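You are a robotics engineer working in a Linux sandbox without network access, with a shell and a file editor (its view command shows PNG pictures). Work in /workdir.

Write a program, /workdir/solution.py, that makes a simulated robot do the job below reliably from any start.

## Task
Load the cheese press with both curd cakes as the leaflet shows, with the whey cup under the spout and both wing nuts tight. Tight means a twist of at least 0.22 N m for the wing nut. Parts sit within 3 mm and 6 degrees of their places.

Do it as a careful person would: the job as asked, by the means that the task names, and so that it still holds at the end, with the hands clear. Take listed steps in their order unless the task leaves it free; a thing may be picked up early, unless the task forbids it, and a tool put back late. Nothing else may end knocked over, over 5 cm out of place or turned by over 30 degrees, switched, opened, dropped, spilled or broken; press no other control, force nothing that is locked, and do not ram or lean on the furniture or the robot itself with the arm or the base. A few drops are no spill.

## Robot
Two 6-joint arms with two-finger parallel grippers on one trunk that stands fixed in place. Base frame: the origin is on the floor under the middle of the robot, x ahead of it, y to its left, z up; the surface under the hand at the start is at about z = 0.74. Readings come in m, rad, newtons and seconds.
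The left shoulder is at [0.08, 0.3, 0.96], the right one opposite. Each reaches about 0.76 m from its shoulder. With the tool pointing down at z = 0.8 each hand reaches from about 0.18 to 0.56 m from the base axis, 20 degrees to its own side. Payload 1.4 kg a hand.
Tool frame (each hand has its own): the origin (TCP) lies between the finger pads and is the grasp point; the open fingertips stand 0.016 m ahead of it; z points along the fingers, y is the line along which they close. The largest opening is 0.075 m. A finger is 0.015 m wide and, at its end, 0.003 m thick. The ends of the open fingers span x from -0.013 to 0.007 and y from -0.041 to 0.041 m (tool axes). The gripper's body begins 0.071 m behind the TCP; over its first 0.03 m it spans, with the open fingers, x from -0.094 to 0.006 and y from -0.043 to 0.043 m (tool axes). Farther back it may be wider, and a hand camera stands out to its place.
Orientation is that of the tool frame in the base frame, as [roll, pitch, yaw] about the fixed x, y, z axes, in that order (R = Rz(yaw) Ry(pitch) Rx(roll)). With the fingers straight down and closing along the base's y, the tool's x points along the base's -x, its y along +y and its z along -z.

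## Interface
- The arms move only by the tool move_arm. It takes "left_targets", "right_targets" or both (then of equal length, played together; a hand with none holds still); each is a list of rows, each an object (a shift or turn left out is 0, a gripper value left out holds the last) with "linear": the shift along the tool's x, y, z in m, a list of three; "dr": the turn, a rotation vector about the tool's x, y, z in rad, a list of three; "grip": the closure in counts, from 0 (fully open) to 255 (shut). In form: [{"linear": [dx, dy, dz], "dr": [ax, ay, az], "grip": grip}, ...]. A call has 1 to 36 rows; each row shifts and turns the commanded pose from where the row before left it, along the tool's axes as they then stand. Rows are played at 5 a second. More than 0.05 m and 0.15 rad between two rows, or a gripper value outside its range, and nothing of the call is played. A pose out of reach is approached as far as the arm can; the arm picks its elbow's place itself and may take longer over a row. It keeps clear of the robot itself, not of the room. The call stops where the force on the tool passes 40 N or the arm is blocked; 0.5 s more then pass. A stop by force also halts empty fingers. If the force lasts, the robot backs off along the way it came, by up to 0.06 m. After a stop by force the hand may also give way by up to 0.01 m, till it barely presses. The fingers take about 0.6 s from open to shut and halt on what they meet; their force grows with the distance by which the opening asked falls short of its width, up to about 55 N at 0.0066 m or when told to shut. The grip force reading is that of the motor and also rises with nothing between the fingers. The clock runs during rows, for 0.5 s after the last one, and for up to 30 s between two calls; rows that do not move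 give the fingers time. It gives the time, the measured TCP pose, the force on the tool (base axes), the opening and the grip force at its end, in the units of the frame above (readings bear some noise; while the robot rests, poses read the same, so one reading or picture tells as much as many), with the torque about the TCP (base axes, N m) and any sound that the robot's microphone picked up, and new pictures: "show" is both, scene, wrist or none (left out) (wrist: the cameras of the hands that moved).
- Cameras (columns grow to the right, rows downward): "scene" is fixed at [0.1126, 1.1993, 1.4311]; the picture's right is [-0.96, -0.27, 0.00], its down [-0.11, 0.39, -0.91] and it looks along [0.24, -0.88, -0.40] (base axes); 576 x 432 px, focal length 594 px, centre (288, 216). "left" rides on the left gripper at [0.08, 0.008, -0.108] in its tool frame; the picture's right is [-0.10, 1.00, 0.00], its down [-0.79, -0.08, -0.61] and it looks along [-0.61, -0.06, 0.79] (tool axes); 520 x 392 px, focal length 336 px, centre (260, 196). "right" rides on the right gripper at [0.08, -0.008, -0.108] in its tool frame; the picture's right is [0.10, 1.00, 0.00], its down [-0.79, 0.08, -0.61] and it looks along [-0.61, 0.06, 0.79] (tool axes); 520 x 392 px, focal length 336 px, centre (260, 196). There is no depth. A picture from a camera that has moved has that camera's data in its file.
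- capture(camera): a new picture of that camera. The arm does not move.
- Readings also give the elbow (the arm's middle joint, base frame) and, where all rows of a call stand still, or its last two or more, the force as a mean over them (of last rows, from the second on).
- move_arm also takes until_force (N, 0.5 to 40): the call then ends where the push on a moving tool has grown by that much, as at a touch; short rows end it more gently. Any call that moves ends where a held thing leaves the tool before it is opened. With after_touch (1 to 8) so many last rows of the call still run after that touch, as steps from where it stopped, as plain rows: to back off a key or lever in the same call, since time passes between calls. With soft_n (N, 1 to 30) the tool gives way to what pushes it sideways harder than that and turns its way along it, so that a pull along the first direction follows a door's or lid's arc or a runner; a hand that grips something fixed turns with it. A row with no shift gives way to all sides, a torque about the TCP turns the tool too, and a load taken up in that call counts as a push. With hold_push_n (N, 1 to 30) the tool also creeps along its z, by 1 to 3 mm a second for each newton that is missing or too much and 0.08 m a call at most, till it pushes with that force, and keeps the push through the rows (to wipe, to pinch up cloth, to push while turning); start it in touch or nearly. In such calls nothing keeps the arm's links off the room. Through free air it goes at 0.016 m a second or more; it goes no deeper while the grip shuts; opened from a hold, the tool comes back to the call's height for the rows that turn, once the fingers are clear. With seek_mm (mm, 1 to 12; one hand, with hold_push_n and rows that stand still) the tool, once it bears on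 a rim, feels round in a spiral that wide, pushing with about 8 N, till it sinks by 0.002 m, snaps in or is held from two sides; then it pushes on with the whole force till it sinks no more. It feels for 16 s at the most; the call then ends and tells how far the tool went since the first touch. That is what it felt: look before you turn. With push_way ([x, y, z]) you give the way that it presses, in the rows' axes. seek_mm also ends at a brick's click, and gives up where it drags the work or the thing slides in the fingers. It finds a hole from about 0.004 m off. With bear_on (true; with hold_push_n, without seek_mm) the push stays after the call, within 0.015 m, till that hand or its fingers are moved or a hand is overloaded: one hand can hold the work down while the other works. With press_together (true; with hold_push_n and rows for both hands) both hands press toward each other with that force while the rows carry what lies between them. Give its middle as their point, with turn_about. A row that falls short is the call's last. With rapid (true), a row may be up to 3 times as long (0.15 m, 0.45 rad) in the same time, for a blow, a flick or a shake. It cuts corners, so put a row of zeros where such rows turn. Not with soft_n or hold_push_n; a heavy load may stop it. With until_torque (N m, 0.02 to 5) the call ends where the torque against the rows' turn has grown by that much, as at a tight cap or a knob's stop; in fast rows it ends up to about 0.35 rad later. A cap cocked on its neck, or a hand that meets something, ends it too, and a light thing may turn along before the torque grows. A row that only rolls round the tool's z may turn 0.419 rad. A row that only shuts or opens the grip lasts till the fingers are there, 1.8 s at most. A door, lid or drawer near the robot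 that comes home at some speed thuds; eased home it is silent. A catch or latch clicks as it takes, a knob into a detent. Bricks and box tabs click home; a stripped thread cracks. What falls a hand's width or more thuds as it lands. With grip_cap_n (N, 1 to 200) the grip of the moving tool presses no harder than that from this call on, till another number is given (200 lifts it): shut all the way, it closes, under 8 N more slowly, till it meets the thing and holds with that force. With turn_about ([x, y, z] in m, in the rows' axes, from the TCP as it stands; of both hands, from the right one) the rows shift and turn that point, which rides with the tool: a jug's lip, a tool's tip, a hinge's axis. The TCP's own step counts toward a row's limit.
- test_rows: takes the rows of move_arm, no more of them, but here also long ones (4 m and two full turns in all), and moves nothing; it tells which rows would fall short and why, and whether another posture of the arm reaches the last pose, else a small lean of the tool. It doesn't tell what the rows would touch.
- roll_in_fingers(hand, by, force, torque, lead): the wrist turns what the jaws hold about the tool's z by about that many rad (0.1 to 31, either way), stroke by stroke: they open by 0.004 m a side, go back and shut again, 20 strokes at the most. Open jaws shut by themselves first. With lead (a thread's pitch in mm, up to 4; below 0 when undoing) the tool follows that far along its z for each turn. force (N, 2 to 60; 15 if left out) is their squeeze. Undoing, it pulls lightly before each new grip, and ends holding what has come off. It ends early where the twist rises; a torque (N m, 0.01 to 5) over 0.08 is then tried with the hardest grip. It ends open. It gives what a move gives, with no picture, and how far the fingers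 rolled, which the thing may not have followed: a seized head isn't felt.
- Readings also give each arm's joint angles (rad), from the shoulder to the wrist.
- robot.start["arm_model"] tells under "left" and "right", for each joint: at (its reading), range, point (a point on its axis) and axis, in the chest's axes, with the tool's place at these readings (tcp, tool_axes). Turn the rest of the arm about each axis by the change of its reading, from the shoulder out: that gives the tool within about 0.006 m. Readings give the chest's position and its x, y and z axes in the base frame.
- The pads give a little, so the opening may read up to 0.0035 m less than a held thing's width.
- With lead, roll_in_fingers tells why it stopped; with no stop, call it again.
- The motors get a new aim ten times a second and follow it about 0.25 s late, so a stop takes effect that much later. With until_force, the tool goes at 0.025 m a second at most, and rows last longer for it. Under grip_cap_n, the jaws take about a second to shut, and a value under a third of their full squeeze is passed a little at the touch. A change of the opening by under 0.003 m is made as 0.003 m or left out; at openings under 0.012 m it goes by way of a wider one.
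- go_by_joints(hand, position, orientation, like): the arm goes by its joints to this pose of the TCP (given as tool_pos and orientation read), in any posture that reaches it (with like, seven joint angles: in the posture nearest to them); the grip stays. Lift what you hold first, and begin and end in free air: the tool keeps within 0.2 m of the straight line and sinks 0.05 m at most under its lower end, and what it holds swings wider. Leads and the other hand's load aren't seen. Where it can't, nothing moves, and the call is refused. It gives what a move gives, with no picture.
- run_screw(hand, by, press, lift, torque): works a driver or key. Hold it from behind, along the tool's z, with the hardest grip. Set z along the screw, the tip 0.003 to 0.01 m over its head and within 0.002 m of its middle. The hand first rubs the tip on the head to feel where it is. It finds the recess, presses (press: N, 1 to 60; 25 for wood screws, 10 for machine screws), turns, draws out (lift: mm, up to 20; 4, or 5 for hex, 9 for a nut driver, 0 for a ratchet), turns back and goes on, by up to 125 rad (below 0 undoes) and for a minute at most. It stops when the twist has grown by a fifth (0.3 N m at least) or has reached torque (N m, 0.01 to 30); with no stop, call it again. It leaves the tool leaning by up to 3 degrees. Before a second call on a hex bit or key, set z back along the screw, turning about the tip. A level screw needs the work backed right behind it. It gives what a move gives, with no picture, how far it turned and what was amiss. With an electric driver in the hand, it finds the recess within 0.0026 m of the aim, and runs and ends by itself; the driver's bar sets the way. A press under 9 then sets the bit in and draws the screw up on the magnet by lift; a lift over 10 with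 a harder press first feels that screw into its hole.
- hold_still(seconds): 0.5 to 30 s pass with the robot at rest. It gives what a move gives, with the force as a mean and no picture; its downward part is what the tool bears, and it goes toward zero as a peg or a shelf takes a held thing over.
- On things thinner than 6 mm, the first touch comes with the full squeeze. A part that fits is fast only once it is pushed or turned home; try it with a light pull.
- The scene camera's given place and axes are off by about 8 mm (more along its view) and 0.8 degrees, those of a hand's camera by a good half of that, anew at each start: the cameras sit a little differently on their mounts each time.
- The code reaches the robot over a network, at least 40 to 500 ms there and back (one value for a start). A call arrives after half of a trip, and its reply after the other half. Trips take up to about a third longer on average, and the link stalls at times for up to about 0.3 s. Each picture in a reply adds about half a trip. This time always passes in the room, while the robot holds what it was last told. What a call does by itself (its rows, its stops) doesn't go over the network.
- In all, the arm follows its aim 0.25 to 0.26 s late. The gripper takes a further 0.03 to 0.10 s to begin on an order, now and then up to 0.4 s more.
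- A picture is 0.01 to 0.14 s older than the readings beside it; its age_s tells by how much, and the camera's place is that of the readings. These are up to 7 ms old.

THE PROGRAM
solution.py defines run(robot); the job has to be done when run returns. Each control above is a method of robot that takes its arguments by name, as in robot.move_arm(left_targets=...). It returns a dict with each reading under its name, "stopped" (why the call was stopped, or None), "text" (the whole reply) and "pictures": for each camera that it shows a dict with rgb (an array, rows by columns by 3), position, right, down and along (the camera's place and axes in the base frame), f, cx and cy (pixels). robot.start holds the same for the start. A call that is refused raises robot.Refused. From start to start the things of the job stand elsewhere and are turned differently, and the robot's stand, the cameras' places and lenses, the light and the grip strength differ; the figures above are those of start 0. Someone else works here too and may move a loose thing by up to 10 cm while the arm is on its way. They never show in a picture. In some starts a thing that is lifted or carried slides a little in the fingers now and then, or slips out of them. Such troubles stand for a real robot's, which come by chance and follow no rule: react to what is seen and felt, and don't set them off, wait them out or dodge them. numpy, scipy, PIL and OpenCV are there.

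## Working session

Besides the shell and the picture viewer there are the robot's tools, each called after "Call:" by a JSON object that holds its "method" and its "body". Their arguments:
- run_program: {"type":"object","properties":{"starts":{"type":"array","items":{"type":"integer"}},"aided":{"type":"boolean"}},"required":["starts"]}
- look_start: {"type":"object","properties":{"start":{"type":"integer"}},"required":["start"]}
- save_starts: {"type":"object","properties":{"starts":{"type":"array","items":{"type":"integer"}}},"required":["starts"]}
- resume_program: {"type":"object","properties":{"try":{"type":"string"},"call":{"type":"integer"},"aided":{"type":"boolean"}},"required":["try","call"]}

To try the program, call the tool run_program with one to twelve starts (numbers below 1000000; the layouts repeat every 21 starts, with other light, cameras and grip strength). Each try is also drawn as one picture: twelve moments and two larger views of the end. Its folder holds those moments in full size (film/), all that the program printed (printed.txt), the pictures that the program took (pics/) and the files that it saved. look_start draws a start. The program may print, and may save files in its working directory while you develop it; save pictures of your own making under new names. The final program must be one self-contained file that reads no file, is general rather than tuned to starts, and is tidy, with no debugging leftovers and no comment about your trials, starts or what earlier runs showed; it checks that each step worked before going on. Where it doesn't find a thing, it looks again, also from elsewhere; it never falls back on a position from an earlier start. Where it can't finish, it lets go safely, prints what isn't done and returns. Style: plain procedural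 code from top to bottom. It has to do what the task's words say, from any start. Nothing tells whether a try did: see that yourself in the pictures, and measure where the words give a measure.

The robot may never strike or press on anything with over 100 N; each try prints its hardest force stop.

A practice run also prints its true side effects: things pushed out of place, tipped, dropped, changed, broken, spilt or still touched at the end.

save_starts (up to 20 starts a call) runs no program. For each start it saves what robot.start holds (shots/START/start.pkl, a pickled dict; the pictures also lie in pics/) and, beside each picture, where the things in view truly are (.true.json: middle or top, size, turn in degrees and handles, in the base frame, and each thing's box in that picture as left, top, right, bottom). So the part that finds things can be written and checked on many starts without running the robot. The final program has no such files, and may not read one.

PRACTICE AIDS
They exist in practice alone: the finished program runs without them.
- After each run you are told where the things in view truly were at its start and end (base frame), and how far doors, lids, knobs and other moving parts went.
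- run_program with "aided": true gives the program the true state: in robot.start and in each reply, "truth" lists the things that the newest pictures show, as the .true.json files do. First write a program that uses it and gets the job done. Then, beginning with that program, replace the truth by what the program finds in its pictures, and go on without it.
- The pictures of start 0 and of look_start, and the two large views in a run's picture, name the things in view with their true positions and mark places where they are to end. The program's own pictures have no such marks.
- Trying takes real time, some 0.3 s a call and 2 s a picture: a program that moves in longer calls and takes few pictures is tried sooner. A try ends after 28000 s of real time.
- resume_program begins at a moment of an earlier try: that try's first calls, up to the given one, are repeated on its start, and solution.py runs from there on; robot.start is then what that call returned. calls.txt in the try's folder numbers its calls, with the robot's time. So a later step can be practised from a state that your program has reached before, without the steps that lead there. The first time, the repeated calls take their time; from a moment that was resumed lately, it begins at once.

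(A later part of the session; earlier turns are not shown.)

Call:
{"method": "run_program", "body": {"starts": [41,45,46,47,48,49,51,52,53,54]}}

```text
start 41: the program ran to its end; ended at 2810 s after 1183 calls; force stops 0; side effects: none; picture: runs/035_start41/film.png
truly, at the start (base frame, m): whey pan middle [0.593, 0.294, 0.749], turned -82.0 degrees; cheese mould middle [0.345, 0.234, 0.775], turned -101.0 degrees; curd cake middle [0.399, -0.22, 0.774], turned -75.0 degrees; wooden follower middle [0.539, -0.175, 0.767], turned -105.0 degrees; cheese mould middle [0.434, 0.225, 0.775], turned -68.0 degrees; curd cake middle [0.422, -0.301, 0.774], turned -75.0 degrees; wooden follower middle [0.54, -0.27, 0.767], turned -111.0 degrees; pressure bar middle [0.535, -0.387, 0.748], turned 0.0 degrees; whey cup middle [0.482, 0.459, 0.762], turned -63.0 degrees; wing nut middle [0.404, -0.477, 0.751], turned -125.0 degrees; wing nut middle [0.582, -0.484, 0.751], turned -105.0 degrees; curd board middle [0.41, -0.26, 0.746], turned -75.0 degrees; press leaflet middle [0.725, -0.068, 0.873], turned -90.0 degrees
truly, at the end (base frame, m): whey pan middle [0.524, 0.0, 0.811], turned -90.0 degrees; cheese mould middle [0.539, -0.042, 0.841], turned -80.0 degrees; wooden follower middle [0.538, -0.041, 0.882], turned -155.0 degrees; cheese mould middle [0.539, 0.039, 0.841], turned -9.0 degrees; wooden follower middle [0.539, 0.04, 0.882], turned -41.0 degrees; pressure bar middle [0.538, -0.001, 0.917], turned 90.0 degrees; whey cup middle [0.449, -0.001, 0.772], turned -124.0 degrees; wing nut middle [0.538, 0.1, 0.936], turned -69.0 degrees; wing nut middle [0.538, -0.1, 0.936], turned -93.0 degrees; curd board middle [0.41,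 -0.26, 0.746], turned -75.0 degrees; press leaflet middle [0.725, -0.068, 0.873], turned -90.0 degrees
Mishap: the mould is not where it was.
The press is loaded and both nuts are tight.

start 45: the program ran to its end; ended at 3027 s after 1188 calls; force stops 0; side effects: none; picture: runs/035_start45/film.png
truly, at the start (base frame, m): whey pan middle [0.557, 0.231, 0.749], turned -91.0 degrees; cheese mould middle [0.333, 0.226, 0.775], turned -74.0 degrees; curd cake middle [0.367, -0.18, 0.774], turned -84.0 degrees; wooden follower middle [0.509, -0.181, 0.767], turned -89.0 degrees; cheese mould middle [0.449, 0.21, 0.775], turned -91.0 degrees; curd cake middle [0.377, -0.263, 0.774], turned -84.0 degrees; wooden follower middle [0.614, -0.313, 0.767], turned -98.0 degrees; pressure bar middle [0.543, -0.384, 0.748], turned -2.0 degrees; whey cup middle [0.54, 0.435, 0.762], turned -80.0 degrees; wing nut middle [0.389, -0.479, 0.751], turned -80.0 degrees; wing nut middle [0.638, -0.464, 0.751], turned -77.0 degrees; curd board middle [0.372, -0.222, 0.746], turned -84.0 degrees
truly, at the end (base frame, m): whey pan middle [0.524, -0.001, 0.811], turned -90.0 degrees; cheese mould middle [0.539, 0.038, 0.841], turned -3.0 degrees; wooden follower middle [0.538, -0.041, 0.882], turned -137.0 degrees; cheese mould middle [0.538, -0.041, 0.841], turned -171.0 degrees; wooden follower middle [0.539, 0.038, 0.882], turned -46.0 degrees; pressure bar middle [0.538, 0.0, 0.917], turned 90.0 degrees; whey cup middle [0.447, 0.0, 0.772], turned -72.0 degrees; wing nut middle [0.538, -0.1, 0.936], turned -91.0 degrees; wing nut middle [0.538, 0.1, 0.936], turned -67.0 degrees; curd board middle [0.372, -0.222, 0.746], turned -84.0 degrees
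The press is loaded and both nuts are tight.

start 46: the program ran to its end; ended at 3093 s after 1394 calls; force stops 0; side effects: none; picture: runs/035_start46/film.png
truly, at the start (base frame, m): whey pan middle [0.646, 0.304, 0.749], turned -123.0 degrees; cheese mould middle [0.418, 0.355, 0.775], turned -91.0 degrees; curd cake middle [0.382, -0.139, 0.774], turned -112.0 degrees; wooden follower middle [0.525, -0.126, 0.767], turned -72.0 degrees; cheese mould middle [0.386, 0.223, 0.775], turned -55.0 degrees; curd cake middle [0.351, -0.217, 0.774], turned -112.0 degrees; wooden follower middle [0.5, -0.213, 0.767], turned -82.0 degrees; pressure bar middle [0.505, -0.359, 0.748], turned -2.0 degrees; whey cup middle [0.367, 0.43, 0.762], turned -89.0 degrees; wing nut middle [0.414, -0.461, 0.751], turned -117.0 degrees; wing nut middle [0.568, -0.453, 0.751], turned -119.0 degrees; curd board middle [0.366, -0.178, 0.746], turned -112.0 degrees; press leaflet middle [0.745, -0.075, 0.873], turned -99.0 degrees
truly, at the end (base frame, m): whey pan middle [0.524, 0.049, 0.811], turned -90.0 degrees; cheese mould middle [0.54, 0.009, 0.841], turned -103.0 degrees; wooden follower middle [0.538, 0.089, 0.882], turned -92.0 degrees; cheese mould middle [0.538, 0.088, 0.841], turned -166.0 degrees; wooden follower middle [0.539, 0.008, 0.882], turned -43.0 degrees; pressure bar middle [0.539, 0.05, 0.917], turned 90.0 degrees; whey cup middle [0.448, 0.05, 0.772], turned -58.0 degrees; wing nut middle [0.538, 0.15, 0.936], turned -62.0 degrees; curd board middle [0.366, -0.178, 0.746], turned -112.0 degrees
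Mishap: the left nut does not go down.
The press is loaded and both nuts are tight.

start 47: the program ran to its end; ended at 2381 s after 1114 calls; force stops 0; side effects: none; picture: runs/035_start47/film.png
truly, at the start (base frame, m): whey pan middle [0.58, 0.27, 0.749], turned -79.0 degrees; cheese mould middle [0.309, 0.22, 0.775], turned -68.0 degrees; curd cake middle [0.356, -0.139, 0.774], turned -100.0 degrees; wooden follower middle [0.64, -0.225, 0.767], turned -91.0 degrees; cheese mould middle [0.449, 0.226, 0.775], turned -83.0 degrees; curd cake middle [0.342, -0.222, 0.774], turned -100.0 degrees; wooden follower middle [0.555, -0.256, 0.767], turned -93.0 degrees; pressure bar middle [0.523, -0.386, 0.748], turned -9.0 degrees; whey cup middle [0.491, 0.428, 0.762], turned -84.0 degrees; wing nut middle [0.345, -0.328, 0.751], turned -119.0 degrees; wing nut middle [0.58, -0.499, 0.751], turned -81.0 degrees; curd board middle [0.349, -0.181, 0.746], turned -100.0 degrees; press leaflet middle [0.786, 0.131, 0.873], turned -96.0 degrees
truly, at the end (base frame, m): whey pan middle [0.524, -0.001, 0.811], turned -90.0 degrees; cheese mould middle [0.54, 0.039, 0.841], turned 4.0 degrees; wooden follower middle [0.539, 0.039, 0.882], turned -70.0 degrees; cheese mould middle [0.539, -0.04, 0.841], turned -51.0 degrees; wooden follower middle [0.539, -0.04, 0.882], turned -73.0 degrees; pressure bar middle [0.538, -0.001, 0.917], turned 90.0 degrees; whey cup middle [0.448, -0.001, 0.772], turned -65.0 degrees; wing nut middle [0.538, 0.1, 0.936], turned 111.0 degrees; wing nut middle [0.538, -0.1, 0.936], turned -62.0 degrees; curd board middle [0.349, -0.181, 0.746], turned -100.0 degrees
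Mishap: the mould is not where it was.
Mishap: the mould is not where it was.
Mishap: the mould is not where it was.
Mishap: the mould is not where it was.
Mishap: the right arm stopped in row 5 (right hand): the held thing left the tool; the commanded pose is now the measured one.
The press is loaded and both nuts are tight.

start 48: the program ran to its end; ended at 1881 s after 901 calls; force stops 0; side effects: none; picture: runs/035_start48/film.png
truly, at the start (base frame, m): whey pan middle [0.56, 0.283, 0.749], turned -95.0 degrees; cheese mould middle [0.346, 0.212, 0.775], turned -117.0 degrees; curd cake middle [0.397, -0.203, 0.774], turned -115.0 degrees; wooden follower middle [0.644, -0.198, 0.767], turned -120.0 degrees; cheese mould middle [0.439, 0.256, 0.775], turned -105.0 degrees; curd cake middle [0.362, -0.279, 0.774], turned -115.0 degrees; wooden follower middle [0.533, -0.206, 0.767], turned -120.0 degrees; pressure bar middle [0.439, -0.399, 0.748], turned 6.0 degrees; whey cup middle [0.421, 0.445, 0.762], turned -98.0 degrees; wing nut middle [0.458, -0.504, 0.751], turned -111.0 degrees; wing nut middle [0.531, -0.498, 0.751], turned -70.0 degrees; curd board middle [0.38, -0.241, 0.746], turned -115.0 degrees
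truly, at the end (base frame, m): whey pan middle [0.524, 0.001, 0.811], turned -90.0 degrees; cheese mould middle [0.538, 0.041, 0.841], turned -46.0 degrees; wooden follower middle [0.537, -0.039, 0.882], turned -129.0 degrees; cheese mould middle [0.538, -0.039, 0.841], turned -81.0 degrees; wooden follower middle [0.538, 0.04, 0.882], turned -128.0 degrees; pressure bar middle [0.538, -0.001, 0.917], turned 89.0 degrees; whey cup middle [0.448, -0.001, 0.772], turned -68.0 degrees; wing nut middle [0.538, -0.1, 0.936], turned -94.0 degrees; wing nut middle [0.538, 0.1, 0.936], turned -67.0 degrees; curd board middle [0.38, -0.241, 0.746], turned -115.0 degrees
Mishap: the mould is not where it was.
The press is loaded and both nuts are tight.

start 49: the program ran to its end; ended at 470 s after 250 calls; force stops 0; side effects: press curd is still touched; picture: runs/035_start49/film.png
truly, at the start (base frame, m): whey pan middle [0.645, 0.305, 0.749], turned -120.0 degrees; cheese mould middle [0.412, 0.312, 0.775], turned -79.0 degrees; curd cake middle [0.43, -0.22, 0.774], turned -92.0 degrees; wooden follower middle [0.53, -0.198, 0.767], turned -64.0 degrees; cheese mould middle [0.485, 0.172, 0.775], turned -87.0 degrees; curd cake middle [0.427, -0.304, 0.774], turned -92.0 degrees; wooden follower middle [0.64, -0.328, 0.767], turned -111.0 degrees; pressure bar middle [0.561, -0.4, 0.748], turned 3.0 degrees; whey cup middle [0.353, 0.41, 0.762], turned -93.0 degrees; wing nut middle [0.437, -0.48, 0.751], turned -101.0 degrees; wing nut middle [0.502, -0.493, 0.751], turned -124.0 degrees; curd board middle [0.428, -0.262, 0.746], turned -92.0 degrees; press leaflet middle [0.742, -0.06, 0.873], turned -96.0 degrees
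truly, at the end (base frame, m): whey pan middle [0.524, 0.0, 0.811], turned -90.0 degrees; cheese mould middle [0.539, -0.039, 0.841], turned 170.0 degrees; curd cake middle [0.537, 0.038, 0.903], turned -18.0 degrees; wooden follower middle [0.53, -0.198, 0.767], turned -64.0 degrees; cheese mould middle [0.539, 0.039, 0.841], turned -32.0 degrees; curd cake middle [0.427, -0.304, 0.774], turned -92.0 degrees; wooden follower middle [0.64, -0.328, 0.767], turned -111.0 degrees; pressure bar middle [0.561, -0.4, 0.748], turned 3.0 degrees; whey cup middle [0.449, 0.0, 0.772], turned -53.0 degrees; wing nut middle [0.437, -0.48, 0.751], turned -101.0 degrees; wing nut middle [0.502, -0.493, 0.751], turned -124.0 degrees; press leaflet middle [0.742, -0.06, 0.873], turned -96.0 degrees; curd board middle [0.428, -0.262, 0.746], turned -92.0 degrees
Mishap: the cake is not where it was.
Mishap: the right arm cannot reach that far.
Mishap: the right arm cannot reach that far.
Mishap: the right arm cannot reach that far.
Mishap: the right arm cannot reach that far.
Mishap: the right arm cannot reach that far.
Mishap: the right arm cannot reach that far.
Mishap: the right arm cannot reach that far.
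Mishap: the right arm cannot reach that far.
Mishap: the right arm cannot reach that far.
Mishap: the right arm cannot reach that far.
Mishap: the right arm cannot reach that far.
Not done: the left cake, the right cake, the left follower, the right follower, the bar, the right nut, the left nut, tightening the nuts.

start 51: the program ran to its end; ended at 2184 s after 866 calls; force stops 0; side effects: none; picture: runs/035_start51/film.png
truly, at the start (base frame, m): whey pan middle [0.682, 0.249, 0.749], turned -66.0 degrees; cheese mould middle [0.36, 0.337, 0.775], turned -109.0 degrees; curd cake middle [0.369, -0.15, 0.774], turned -87.0 degrees; wooden follower middle [0.509, -0.231, 0.767], turned -100.0 degrees; cheese mould middle [0.461, 0.227, 0.775], turned -85.0 degrees; curd cake middle [0.373, -0.234, 0.774], turned -87.0 degrees; wooden follower middle [0.571, -0.316, 0.767], turned -81.0 degrees; pressure bar middle [0.478, -0.397, 0.748], turned 8.0 degrees; whey cup middle [0.423, 0.435, 0.762], turned -123.0 degrees; wing nut middle [0.389, -0.501, 0.751], turned -114.0 degrees; wing nut middle [0.637, -0.39, 0.751], turned -96.0 degrees; curd board middle [0.371, -0.192, 0.746], turned -87.0 degrees; press leaflet middle [0.733, -0.09, 0.873], turned -85.0 degrees
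truly, at the end (base frame, m): whey pan middle [0.524, 0.001, 0.811], turned -90.0 degrees; cheese mould middle [0.539, 0.04, 0.841], turned -58.0 degrees; wooden follower middle [0.538, -0.039, 0.882], turned -70.0 degrees; cheese mould middle [0.539, -0.039, 0.841], turned -163.0 degrees; wooden follower middle [0.538, 0.04, 0.882], turned -10.0 degrees; pressure bar middle [0.537, -0.001, 0.917], turned 90.0 degrees; whey cup middle [0.449, 0.0, 0.772], turned -144.0 degrees; wing nut middle [0.538, 0.1, 0.935], turned 83.0 degrees; wing nut middle [0.538, -0.1, 0.936], turned -60.0 degrees; curd board middle [0.371, -0.192, 0.746], turned -87.0 degrees
Mishap: the cup is not where it was.
Mishap: the cup is not where it was.
Mishap: the cup is not where it was.
The press is loaded and both nuts are tight.

start 52: the program ran to its end; ended at 1753 s after 744 calls; force stops 0; side effects: none; picture: runs/035_start52/film.png
truly, at the start (base frame, m): whey pan middle [0.55, 0.274, 0.749], turned -92.0 degrees; cheese mould middle [0.382, 0.366, 0.775], turned -90.0 degrees; curd cake middle [0.381, -0.161, 0.774], turned -88.0 degrees; wooden follower middle [0.671, -0.125, 0.767], turned -62.0 degrees; cheese mould middle [0.424, 0.232, 0.775], turned -107.0 degrees; curd cake middle [0.385, -0.245, 0.774], turned -88.0 degrees; wooden follower middle [0.682, -0.261, 0.767], turned -70.0 degrees; pressure bar middle [0.573, -0.34, 0.748], turned -6.0 degrees; whey cup middle [0.363, 0.503, 0.762], turned -58.0 degrees; wing nut middle [0.46, -0.417, 0.751], turned -116.0 degrees; wing nut middle [0.415, -0.37, 0.751], turned -95.0 degrees; curd board middle [0.383, -0.203, 0.746], turned -88.0 degrees; press leaflet middle [0.772, 0.158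, 0.873], turned -85.0 degrees
truly, at the end (base frame, m): whey pan middle [0.524, 0.051, 0.811], turned -90.0 degrees; cheese mould middle [0.538, 0.091, 0.841], turned 126.0 degrees; wooden follower middle [0.671, -0.125, 0.767], turned -62.0 degrees; cheese mould middle [0.54, 0.01, 0.841], turned -48.0 degrees; curd cake middle [0.192, 0.014, 0.766], turned -143.0 degrees; wooden follower middle [0.682, -0.261, 0.767], turned -70.0 degrees; pressure bar middle [0.573, -0.34, 0.748], turned -6.0 degrees; whey cup middle [0.449, 0.05, 0.772], turned -37.0 degrees; wing nut middle [0.46, -0.417, 0.751], turned -116.0 degrees; wing nut middle [0.415, -0.37, 0.751], turned -95.0 degrees; curd board middle [0.383, -0.203, 0.746], turned -88.0 degrees
Mishap: the mould is not where it was.
Mishap: the left arm stopped in row 25 (left hand): the held thing left the tool; the commanded pose is now the measured one.
Mishap: the mould is not where it was.
Mishap: the right arm stopped in row 1 (right hand): the held thing left the tool; the commanded pose is now the measured one.
Mishap: the cake does not go into its seat.
Mishap: the cake is not where it was.
Mishap: the cake does not go into its seat.
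Mishap: the cake does not go into its seat.
Mishap: the left arm stopped in row 15 (left hand): the held thing left the tool; the commanded pose is now the measured one.
Mishap: there is no way to take the cake.
Not done: the right cake, the left follower, the right follower, the bar, the right nut, the left nut, tightening the nuts.

start 53: the program ran to its end; ended at 1993 s after 855 calls; force stops 0; side effects: none; picture: runs/035_start53/film.png
truly, at the start (base frame, m): whey pan middle [0.574, 0.299, 0.749], turned -98.0 degrees; cheese mould middle [0.325, 0.207, 0.775], turned -101.0 degrees; curd cake middle [0.36, -0.122, 0.774], turned -72.0 degrees; wooden follower middle [0.622, -0.152, 0.767], turned -124.0 degrees; cheese mould middle [0.421, 0.257, 0.775], turned -77.0 degrees; curd cake middle [0.385, -0.202, 0.774], turned -72.0 degrees; wooden follower middle [0.525, -0.268, 0.767], turned -64.0 degrees; pressure bar middle [0.479, -0.384, 0.748], turned -5.0 degrees; whey cup middle [0.406, 0.395, 0.762], turned -98.0 degrees; wing nut middle [0.425, -0.47, 0.751], turned -75.0 degrees; wing nut middle [0.48, -0.482, 0.751], turned -114.0 degrees; curd board middle [0.373, -0.162, 0.746], turned -72.0 degrees
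truly, at the end (base frame, m): whey pan middle [0.524, 0.0, 0.811], turned -90.0 degrees; cheese mould middle [0.539, 0.04, 0.841], turned -28.0 degrees; wooden follower middle [0.539, -0.041, 0.882], turned 176.0 degrees; cheese mould middle [0.539, -0.04, 0.841], turned -57.0 degrees; wooden follower middle [0.54, 0.041, 0.882], turned -64.0 degrees; pressure bar middle [0.538, -0.001, 0.917], turned 90.0 degrees; whey cup middle [0.448, -0.001, 0.772], turned -59.0 degrees; wing nut middle [0.538, -0.1, 0.936], turned -60.0 degrees; wing nut middle [0.538, 0.1, 0.936], turned 111.0 degrees; curd board middle [0.373, -0.162, 0.746], turned -72.0 degrees
Mishap: the bar is not where it was.
The press is loaded and both nuts are tight.

start 54: the program ran to its end; ended at 2012 s after 850 calls; force stops 0; side effects: none; picture: runs/035_start54/film.png
truly, at the start (base frame, m): whey pan middle [0.592, 0.277, 0.749], turned -73.0 degrees; cheese mould middle [0.35, 0.266, 0.775], turned -94.0 degrees; curd cake middle [0.335, -0.125, 0.774], turned -58.0 degrees; wooden follower middle [0.538, -0.162, 0.767], turned -104.0 degrees; cheese mould middle [0.446, 0.267, 0.775], turned -114.0 degrees; curd cake middle [0.381, -0.196, 0.774], turned -58.0 degrees; wooden follower middle [0.547, -0.267, 0.767], turned -104.0 degrees; pressure bar middle [0.591, -0.398, 0.748], turned 0.0 degrees; whey cup middle [0.529, 0.465, 0.762], turned -106.0 degrees; wing nut middle [0.419, -0.484, 0.751], turned -65.0 degrees; wing nut middle [0.469, -0.472, 0.751], turned -107.0 degrees; curd board middle [0.358, -0.16, 0.746], turned -58.0 degrees; press leaflet middle [0.736, -0.125, 0.873], turned -99.0 degrees
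truly, at the end (base frame, m): whey pan middle [0.524, 0.001, 0.811], turned -90.0 degrees; cheese mould middle [0.539, -0.04, 0.841], turned -85.0 degrees; wooden follower middle [0.538, -0.041, 0.882], turned 176.0 degrees; cheese mould middle [0.538, 0.04, 0.841], turned -155.0 degrees; wooden follower middle [0.537, 0.039, 0.882], turned -95.0 degrees; pressure bar middle [0.537, -0.001, 0.917], turned 90.0 degrees; whey cup middle [0.449, -0.001, 0.772], turned -96.0 degrees; wing nut middle [0.538, -0.1, 0.936], turned -60.0 degrees; wing nut middle [0.538, 0.1, 0.935], turned 83.0 degrees; curd board middle [0.358, -0.16, 0.746], turned -58.0 degrees
The press is loaded and both nuts are tight.
```

```bash
cd /workdir && cp solution.py dev/fallback_035.py; ls runs/035_start49 | head -20; tail -40 runs/035_start49/calls.txt | cut -c1-220
```

```text
calls.txt
film
film.png
pics
printed.txt
solution.py
211 413.9 s move_arm
212 414.1 s capture
213 416.2 s move_arm
214 416.4 s capture
215 418.8 s move_arm
216 420.6 s move_arm
217 422.3 s move_arm
218 424.1 s move_arm
219 424.3 s capture
220 426.5 s move_arm
221 428.2 s move_arm
222 429.9 s move_arm
223 431.7 s move_arm
224 431.9 s capture
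225 434.1 s move_arm
226 435.8 s move_arm
227 437.6 s move_arm
228 439.4 s move_arm
229 439.7 s capture
230 441.8 s move_arm
231 442.1 s capture
232 445.7 s move_arm
233 445.9 s capture
234 449.4 s move_arm
235 449.6 s capture
236 452.0 s move_arm
237 452.2 s capture
238 454.4 s move_arm
239 454.6 s capture
240 456.4 s move_arm
241 457.7 s move_arm
242 459.1 s move_arm
243 460.4 s move_arm
244 461.7 s move_arm
245 463.1 s move_arm
246 464.4 s move_arm
247 465.8 s move_arm
248 467.1 s move_arm
249 468.4 s move_arm
250 469.8 s move_arm
```

View /workdir/runs/035_start49/film.png

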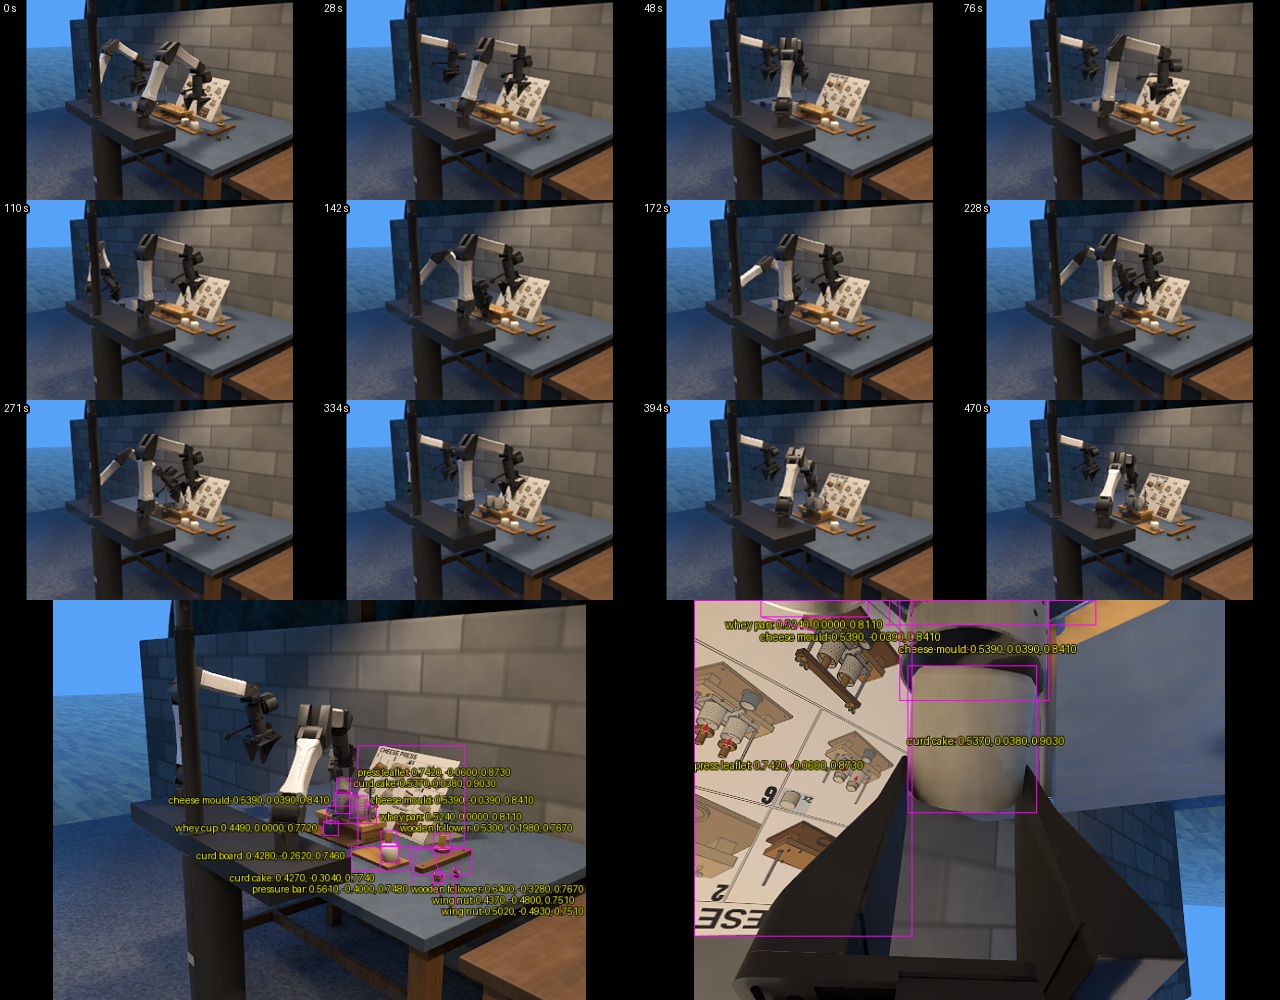

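```bash
cd /workdir && cat dev/src/50_motion.py dev/src/80_handle.py
```

```text
# ---------------------------------------------------------------- moving

def play(arm, aims, grip=None, **options):
    """Send joint aims as rows, in as many calls as it takes."""
    rows = []
    for aim in aims:
        ends = chain(arm, np.array([arm.aim, aim]))[0]
        whole = inv(ends[0]) @ ends[1]
        parts = int(max(norm(whole[:3, 3]) / 0.047, norm(turn_of(whole)) / 0.14)) + 1
        poses = chain(arm, np.linspace(arm.aim, aim, parts + 1))[0]
        rows += [dict(linear=step[:3, 3].tolist(), dr=turn_of(step).tolist()) for step in inv(poses[:-1]) @ poses[1:]]
        arm.aim = aim
    if grip is not None:
        rows[0]['grip'] = grip
    for part in np.array_split(rows, (len(rows) + 35) // 36):
        take_reading(world.robot.move_arm(**{arm.name + '_targets': list(part)}, **options))
        stopped, short = world.reading['stopped'], 'out of reach' in world.reading['text']
        if stopped or short:
            arm.aim, arm.astray = (arm.q, 0) if stopped else (led(arm, arm.q, 0), 3)
            if grip is None:
                kind = Slipped if 'left the tool' in (stopped or '') else Trouble
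                raise kind(f"the {arm.name} arm {stopped or 'fell short of its aim'}")


def drive_terms(arm, q, way):
    lever, one = gravity_levers(arm, q), np.ones_like(q)
    load = -WEIGHTS[arm.held.kind] * gravity_levers(arm, q, arm.held.pose[:3, 3]) if arm.held else 0 * q
    return np.stack([one, lever, q - (0, 0.4, 1.5, 0.6, 1.57, 0), load, way * one, way * np.abs(lever), one, way * one], -1)


def led(arm, q, way):
    """The aim that brings the joints to q, where each moves the given way."""
    return q + (drive_terms(arm, q, way) * arm.drive).sum(-1)


def refresh_drive(arm, terms, kept):
    """Forget some terms of the lead, in part."""
    scale = np.ones((6, 8))
    scale[:, terms] = np.reshape(kept, (-1, 1))
    arm.drive = DRIVE_USUAL + (arm.drive - DRIVE_USUAL) * scale
    arm.drive_cov = (arm.drive_cov * scale[:, None] * scale[..., None]
                     + np.eye(8) * ((1 - scale ** 2) * DRIVE_SPREAD ** 2)[:, None])


def learn_drive(arm, aim, way, stuck):
    terms = drive_terms(arm, arm.q, way) * np.abs(way)[:, None]
    spread = np.einsum('jab,jb->ja', arm.drive_cov, terms)
    gain = spread / ((spread * terms).sum(1) + 0.0012 ** 2)[:, None]
    arm.drive += gain * (aim + 0.002 * way * stuck - led(arm, arm.q, way))[:, None]
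    arm.drive_cov -= gain[..., None] * spread[:, None]


def follow(arm, path, step=0.025, free=True, **options):
    """Go through true joint angles.  Each aim leads by the friction of the joints that move,
    and the last one lets them rest.  What is missed in free air improves that lead,
    or shows where the robot has its aim after a row fell short."""
    goals = [arm.q] + [q - joint_errors(arm, q) for q in path]
    change = np.abs(goals[-1] - goals[0])
    refresh_drive(arm, slice(6, 8), 0.96 * np.exp(-change / 0.2 - norm(change) / 0.8))
    aims, way = [], np.zeros(6)
    for start, end in zip(goals, goals[1:]):
        before, way = way, np.where(np.abs(end - start) > 0.0008, np.sign(end - start), 0)
        if (way != before).any():
            aims.append(led(arm, start, 0.75 * way))
        ends = chain(arm, np.array([start, end]))[0]
        whole = inv(ends[0]) @ ends[1]
        count = int(max(norm(whole[:3, 3]), 0.25 * norm(turn_of(whole))) / step) + 1
        aims += list(led(arm, np.linspace(start, end, count + 1)[1:], way))
    play(arm, aims + aims[-1:] * 2 + [led(arm, goals[-1], 0)], **options)
    if free and arm.astray:
        arm.aim, arm.astray = arm.aim + np.abs(way) * (arm.q - goals[-1]), arm.astray - 1
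    elif free:
        if np.abs(goals[-1] - arm.q).max() > 0.08:
            raise Trouble(f'the {arm.name} arm did not get to where it was sent')
        learn_drive(arm, aims[-1], way, arm.q == goals[0])


def through(arm, poses, near=None):
    """Joint angles for a row of tool poses."""
    path, room = solve_joints(arm, poses, joints_of(arm) if near is None else near)
    if room.min() < -0.5:
        raise Trouble(f'the {arm.name} arm cannot reach that far')
    return path


def straight(arm, pose):
    """Joint angles along the straight way of the tool to a pose."""
    now = tool_of(arm)
    shift, turn = pose[:3, 3] - now[:3, 3], turn_of(pose @ inv(now))
    count = int(max(norm(shift), 0.2 * norm(turn)) / 0.02) + 1
    return through(arm, [frame(now[:3, 3] + part * shift, part * turn) @ shifted(now, -now[:3, 3])
                         for part in np.arange(1, count + 1) / count])


def slide(arm, shift, step=0.012, **options):
    follow(arm, straight(arm, shifted(tool_of(arm), shift)), step, **options)


def settle(arm, goal, point, within, weights, tries, free=True):
    """Bring a frame that rides on the tool to its goal, with few joints and those that slip least."""
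    for attempt in range(tries + 1):
        pose, rates = chain(arm, joints_of(arm))
        now = pose @ point
        miss = np.r_[goal[:3, 3] - now[:3, 3], turn_of(goal @ inv(now))] * weights
        if norm(miss) < within or attempt == tries:
            return norm(miss) < 2 * within
        rates[:3] += np.cross(rates[3:].T, now[:3, 3] - pose[:3, 3]).T
        rates *= np.array(weights)[:, None]
        choices = []
        for used in (np.arange(1, 64)[:, None] >> np.arange(6)) & 1:
            part = rates * used
            change = np.linalg.solve(part.T @ part + 1e-5 * np.eye(6), part.T @ miss)
            choices.append((norm(part @ change - miss) ** 2 + (0.0013 * norm(part)) ** 2, change))
        cost, change = min(choices, key=lambda choice: choice[0])
        if cost > 1.5 * norm(miss) ** 2 or np.abs(change).max() < 0.0008:
            return norm(miss) < 2 * within
        follow(arm, [joints_of(arm) + change], 0.012, free)


def set_grip(arm, opening, force=200):
    count = int(np.clip(round(255 * (1 - opening / OPEN)), 0, 255))
    play(arm, [arm.aim] * 3, count, grip_cap_n=force)


# ---------------------------------------------------------------- keeping clear

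SHELF = model(box(-0.15, 0.19, -0.42, 0.42, TABLE, 0.88, ''), step=0.1)
ROOM = 0.03


def hand_skin(opening):
    return np.vstack([carry(at, shape.skin) for shape, at in hand_parts(opening)])


def moving_skin(arm):
    load = [carry(arm.held.pose, arm.held.shape.skin)] if arm.held else []
    return np.vstack([hand_skin(arm.opening)] + load)


def scenery(apart_from):
    return [(t.shape, place_of(t)) for t in world.things if t is not apart_from] + [(SHELF, np.eye(4))]


def obstacles(arm):
    """What an arm may run into, as shapes with their poses."""
    other = other_than(arm)
    return scenery(arm.held) + [(shape, tool_of(other) @ at) for shape, at in hand_parts(other.opening)]


def clearance(poses, skin, around):
    """For each tool pose, the gap between the skin and the table or the obstacles, up to ROOM."""
    if len(poses) > 80:
        return np.r_[clearance(poses[:80], skin, around), clearance(poses[80:], skin, around)]
    points = carry(poses, skin)
    gap = np.minimum(points[..., 2].min(1) - TABLE, ROOM)
    for shape, at in around:
        corners = carry(at, np.stack(np.meshgrid(*zip(shape.low, shape.high)), -1).reshape(-1, 3))
        which, point = np.nonzero(((points > corners.min(0) - ROOM) & (points < corners.max(0) + ROOM)).all(2))
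        np.minimum.at(gap, which, distance(shape, carry(inv(at), points[which, point])))
    return gap


def plan_route(arm, goal, margin):
    """Shortest clear way to joint angles, through places above and short of both ends."""
    ends = np.array([joints_of(arm), goal])
    anchors = chain(arm, np.linspace(*ends, 3))[0]
    places = []
    for anchor in anchors:
        inward, backward = unit(np.array([arm.base - anchor[:3, 3], -anchor[:3, 2] - anchor[:3, 0]]) * (1, 1, 0))
        places += [shifted(anchor, up * UP + back) for up in (0, 0.04, 0.09, 0.15, 0.22)
                   for back in (0 * UP, 0.05 * inward, 0.11 * inward, 0.18 * inward, 0.09 * backward) if up or back.any()]
    nodes, room = solve_joints(arm, places)
    nodes = np.vstack([ends, nodes[room > 0]])
    skin, around = moving_skin(arm), obstacles(arm)
    marks = carry(chain(arm, nodes)[0], np.array([(0, 0, 0), (0.1, 0, -0.1), (-0.05, 0.1, -0.1)]))
    lengths = norm(marks[:, None] - marks, axis=3).max(2)
    at_ends = clearance(anchors[::2], skin, around)

    def clear(a, b):
        poses = chain(arm, np.linspace(nodes[a], nodes[b], int(lengths[a, b] / 0.012) + 2))[0]
        away = norm(poses[:, None, :3, 3] - anchors[::2, :3, 3], axis=2)
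        wanted = np.minimum((at_ends - 0.002 + 0.1 * away).min(1), margin)
        return all((clearance(poses[k::3], skin, around) > wanted[k::3]).all() for k in (2, 1, 0) if k < len(poses))

    queue, reached = [(0.0, 0.0, [0])], set()
    while queue:
        _, cost, route = heapq.heappop(queue)
        node = route[-1]
        if node in reached or (node and not clear(*route[-2:])):
            continue
        if node == 1:
            return nodes[route[1:]]
        reached.add(node)
        for onward in set(range(len(nodes))) - reached:
            total = cost + lengths[node, onward] + 0.04
            heapq.heappush(queue, (total + 1.3 * lengths[onward, 1], total, route + [onward]))
    return None


def travel(arm, pose):
    goal, room = solve_joints(arm, pose)
    if room[0] < -0.5:
        raise Trouble(f'the {arm.name} arm cannot reach that far')
    for margin in (0.022, 0.012):
        route = plan_route(arm, goal[0], margin)
        if route is not None:
            return follow(arm, route)
    raise Trouble(f'the {arm.name} arm finds no clear way')


def reachable(arm, poses):
    """The first of some poses that the arm reaches with room to spare, or else the last."""
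    poses = np.array(poses)
    fine = (solve_joints(arm, poses)[1] > 0) & (clearance(poses, moving_skin(arm), obstacles(arm)) > 0.015)
    return poses[fine.argmax()] if fine.any() else poses[-1]


# ---------------------------------------------------------------- taking and putting

LEVEL = (1, 1, 0.5, 0.025, 0.025, 0.002)
SQUARE = (1, 1, 0.5, 0.04, 0.04, 0.06)
GRIPPED = np.array([0.0004, 0.001, 0.0004, 0.008, 0.02, 0.008])
RELEASED = np.array([0.0008, 0.0008, 0.0015, 0.02, 0.02, 0.01])
ASKEW = np.array([0.002, 0.002, 0.002, 0.05, 0.05, 0.03])
ASIDE = np.array([(0, 0, 0), (0, 0, 0), (1, 0, 0), (-1, 0, 0), (0, 1, 0), (0, -1, 0), (2, 0, 0), (-2, 0, 0)])


def loose_things():
    return [thing for thing in world.things if thing.kind in HOLDS and not thing.done and not thing.holder]


def shut_on(arm, thing, way):
    if way.squeeze:
        set_grip(arm, way.width - 0.001, way.force)
    set_grip(arm, 0, way.force)
    if abs(arm.opening - way.width + max(way.squeeze, 0.001)) > 0.004:
        raise Trouble(f'the fingers missed the {thing.kind}')
    hand_over(thing, arm)
    arm.way = way
    refresh_drive(arm, slice(3, 4), 0)
    thing.pose = shifted(thing.pose, (0, -carry(thing.pose, way.point[None])[0, 1], 0))
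    loosen(thing, GRIPPED, inv(thing.pose))
    if way.squeeze:
        thing.shape = squeezed(thing.shape, thing.pose[1, :3], arm.opening / way.width)


def rise(arm, by):
    """Lift straight up, also under a load that is heavier than thought."""
    goal = shifted(tool_of(arm), by * UP)
    for _ in range(4):
        follow(arm, straight(arm, goal), 0.012)
        if (goal - tool_of(arm))[2, 3] < 0.005:
            return
    raise Trouble(f'the {arm.name} arm does not come up')


def draw_back(arm, by=BACK):
    follow(arm, straight(arm, backed(tool_of(arm), by)), 0.012, free=False)


def take(plan):
    """Close in on a thing in steps, measuring it at each, and lift it."""
    arm, thing = plan.arm, plan.thing
    if np.isinf(plan.cost):
        raise Trouble(f'there is no way to take the {thing.kind}')
    rest(other_than(arm))
    set_grip(arm, plan.way.opening)
    grip = thing.pose @ plan.grip
    travel(arm, reachable(arm, [shifted(backed(grip, back), up * UP) for back in (0.10, 0.07, BACK) for up in (0.04, 0.02, 0)]))
    view = sight(arm, thing)
    for other in loose_things():
        if other.share == 0 and norm((other.pose - grip)[:2, 3]) < 0.25:
            spot(other, [view], 0.12, 0.72)
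    travel(arm, backed(thing.pose @ plan.grip, BACK))
    sight(arm, thing)
    if np.isinf(grip_costs(arm, thing, thing.pose, plan.grip[None], 0.025, plan.way.opening, 0.002)[0]):
        raise Trouble(f'there is no room to take the {thing.kind} that way')
    follow(arm, straight(arm, shifted(thing.pose @ plan.grip, 0.004 * UP)), 0.012)
    sight(arm, thing)
    settle(arm, thing.pose @ plan.grip @ frame(PAD), frame(PAD), 0.001, (1, 1, 1, 0.04, 0.04, 0.04), 5)
    thing.source = thing.pose[:3, 3]
    shut_on(arm, thing, plan.way)
    rise(arm, 0.025)
    sight(arm, thing)


def let_go(arm, height):
    """Open the fingers round a thing that then stands at this height, and draw them back."""
    thing = arm.held
    set_grip(arm, arm.way.width + 0.010)
    hand_over(thing, None)
    loosen(thing, RELEASED)
    thing.pose = shifted(thing.pose, (height - thing.pose[2, 3]) * UP)
    draw_back(arm)


def set_down(thing, place):
    arm = thing.holder
    travel(arm, shifted(place, 0.02 * UP) @ inv(thing.pose))
    look(arm)
    settle(arm, shifted(place, 0.01 * UP), thing.pose, 0.002, LEVEL, 2)
    follow(arm, straight(arm, shifted(place, -0.002 * UP) @ inv(thing.pose)), 0.004, free=False)
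    let_go(arm, place[2, 3])
    thing.source = place[:3, 3]
    if tilt_of(place) > TIPS_BACK:
        loosen(thing, TUMBLED)
    elif tilt_of(place) > 0.02:
        reset_thing(thing, upright(*thing.pose[:2, 3], TABLE, yaw_of(thing.pose)), STANDING)
    look(arm, thing)
    thing.lost = not thing.share
    if thing.lost:
        find_again(thing)


def sinking(arm, thing):
    """How the thing moves for each metre that it sinks when the shoulder alone lowers the arm."""
    pose, rates = chain(arm, joints_of(arm))
    rate = rates[:3, 1] + np.cross(rates[3:, 1], place_of(thing)[:3, 3] - pose[:3, 3])
    return rate / -rate[2], np.eye(6)[1] / -rate[2]


def rod_frame(side, height, yaw=0.0):
    return world.press.pose @ upright(0, side * ROD_Y, height, yaw)


def watch_rod(arm, side):
    """Hold the camera near the top of a rod."""
    top = rod_frame(side, ROD_TOP)[:3, 3]
    travel(arm, reachable(arm, [leaning(top + (-away * np.cos(heading), -away * np.sin(heading), 0.05), heading, lean)
                                for heading in -arm.side * np.radians([70, 60, 50, 40]) for lean in (0.6, 0.75)
                                for away in (0.06, 0.09, 0.12)]))


def seat_in(base, place, mouth, until, within, play=0.002, tilt=0.09, front=0.0, turns=ANY, rod=0):
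    """A seat by its place on a base.  Its mouth is so high, a part is let go so high, has to be
    lined up within so much and may show so much play and tilt.  It may have to come in from
    the front, or go over a rod, which the other hand's camera then watches."""
    return Record(base=base, place=place, mouth=mouth, until=until, within=within, play=play, tilt=tilt, front=front,
                  turns=turns, rod=rod, lowest=max(until, 0), rise=mouth - max(until, 0) + 0.015)


def open_seats(kind):
    """The empty seats for a kind of part, by their side of the press."""
    press, placed, seats = world.press, world.placed, {}
    if kind == 'cup':
        seats[0] = seat_in(press, (CUP_X, 0, PLATE), 0.0065, -0.004, 0.0006)
    if kind == 'pan':
        seats[0] = seat_in(press, (0, 0, BED), 0.008, -0.004, 0.0007, play=0.0007, tilt=0.04, front=0.065, turns=(0,))
    for side in SIDES:
        if kind == 'mould' and ('pan', 0) in placed:
            seats[side] = seat_in(placed['pan', 0], (0, side * MOULD_Y, 0.004), 0.004, -0.004, 0.0006, play=0.001, tilt=0.055)
        if kind == 'cake' and ('mould', side) in placed:
            seats[side] = seat_in(placed['mould', side], (0, 0, 0.0035), 0.0665, 0.0405, 0.001, play=0.004)
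        if kind == 'follower' and ('cake', side) in placed:
            seats[side] = seat_in(placed['mould', side], (0, 0, 0.049), 0.021, 0.001, 0.0008)
        if kind == 'nut':
            seats[side] = seat_in(press, (0, side * ROD_Y, THREAD_START), ROD_TOP - THREAD_START, -0.004, 0.0005,
                                  turns=ANY[::2], rod=side)
    return {side: seat for side, seat in seats.items() if (kind, side) not in placed}


def over_seat(seat, height, turn=0.0):
    return upright(*carry(seat.base.pose, seat.place + height * UP[None])[0], yaw_of(seat.base.pose) + turn)


def line_up(thing, seat, turn, aside):
    """Hold a thing just over the mouth of its seat."""
    arm, weights = thing.holder, SQUARE if len(seat.turns) == 1 else LEVEL
    for _ in range(5):
        if seat.rod:
            look(other_than(arm), thing)
        sight(arm, thing, seat.base)
        goal = shifted(over_seat(seat, seat.mouth, turn), aside - 0.0025 * sinking(arm, thing)[0])
        if settle(arm, goal, thing.pose, seat.within, weights, 0) and norm((place_of(thing) - goal)[:2, 3]) < 1.3 * seat.within:
            return
        settle(arm, goal, thing.pose, 0.8 * seat.within, weights, 4)


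def sits_in(thing, seat):
    miss = inv(over_seat(seat, 0)) @ thing.pose
    turned = abs(yaw_of(miss)) if len(seat.turns) == 1 else 0
    near = max(norm(miss[:2, 3]), abs(miss[2, 3])) < 0.003 + seat.play
    return near and tilt_of(miss) < seat.tilt and turned < 0.09 and not thing.lost


def check_seat(arm, thing, seat):
    """Make sure that a thing sits where it belongs, if need be from other sides."""
    look(arm, thing, seat.base)
    for aside in (0, 0.4, -0.4):
        if not thing.share or not sits_in(thing, seat):
            loosen(thing, ASKEW * (abs(aside) + 0.2))
            travel(arm, overlook(arm, thing.pose[:3, 3] + thing.shape.high[2] * UP, aside, 0.2))
            look(arm, thing, seat.base)
    thing.lost, thing.source = not thing.share, thing.pose[:3, 3]
    if not sits_in(thing, seat):
        raise Trouble(f'the {thing.kind} does not sit in its place')


def sink(thing, seat, turn, aside):
    """Lower a lined-up thing, into a deep seat first only a little; tells whether it went in."""
    arm = thing.holder

    def height():
        return (place_of(thing) - over_seat(seat, 0))[2, 3]

    stages = [(seat.mouth - 0.007, seat.mouth - 0.003)] * (seat.mouth - seat.lowest > 0.012)
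    stages.append((seat.until, seat.lowest + min(0.5 * (seat.mouth - seat.lowest), 0.006)))
    for depth, enough in stages:
        start = min(height(), seat.mouth - 0.002)
        entered = joints_of(arm) + sinking(arm, thing)[1] * (height() - start)
        depths = np.linspace(start, depth, int(abs(start - depth) / 0.012) + 2)[1:]
        path = through(arm, [shifted(over_seat(seat, level, turn), aside) @ inv(thing.pose) for level in depths], entered)
        follow(arm, [entered, *path], 0.004, free=False)
        look(arm)
        if height() > enough:
            rise(arm, max(seat.mouth + 0.006 - height(), 0.008))
            return False
    return True


def put(thing, seat):
    """Lower a held thing into its seat and let go."""
    arm = thing.holder
    turn = best_turn(thing, over_seat(seat, seat.lowest), seat.rise, seat.turns)

    def at(height, short=0.0):
        return over_seat(seat, height, turn) @ frame((-short, 0, 0))

    travel(arm, at(seat.mouth + 0.015, seat.front) @ inv(thing.pose))
    if seat.front:
        sight(arm, thing, seat.base)
        settle(arm, at(seat.mouth + 0.015, seat.front), thing.pose, 0.002, SQUARE, 3)
        follow(arm, straight(arm, at(seat.mouth + 0.012) @ inv(thing.pose)), 0.012)
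    if seat.rod:
        watch_rod(other_than(arm), seat.rod)
    for aside in 1.5 * seat.within * ASIDE:
        line_up(thing, seat, turn, aside)
        if sink(thing, seat, turn, aside):
            let_go(arm, at(0)[2, 3])
            return check_seat(arm, thing, seat)
    raise Trouble(f'the {thing.kind} does not go into its seat')
```

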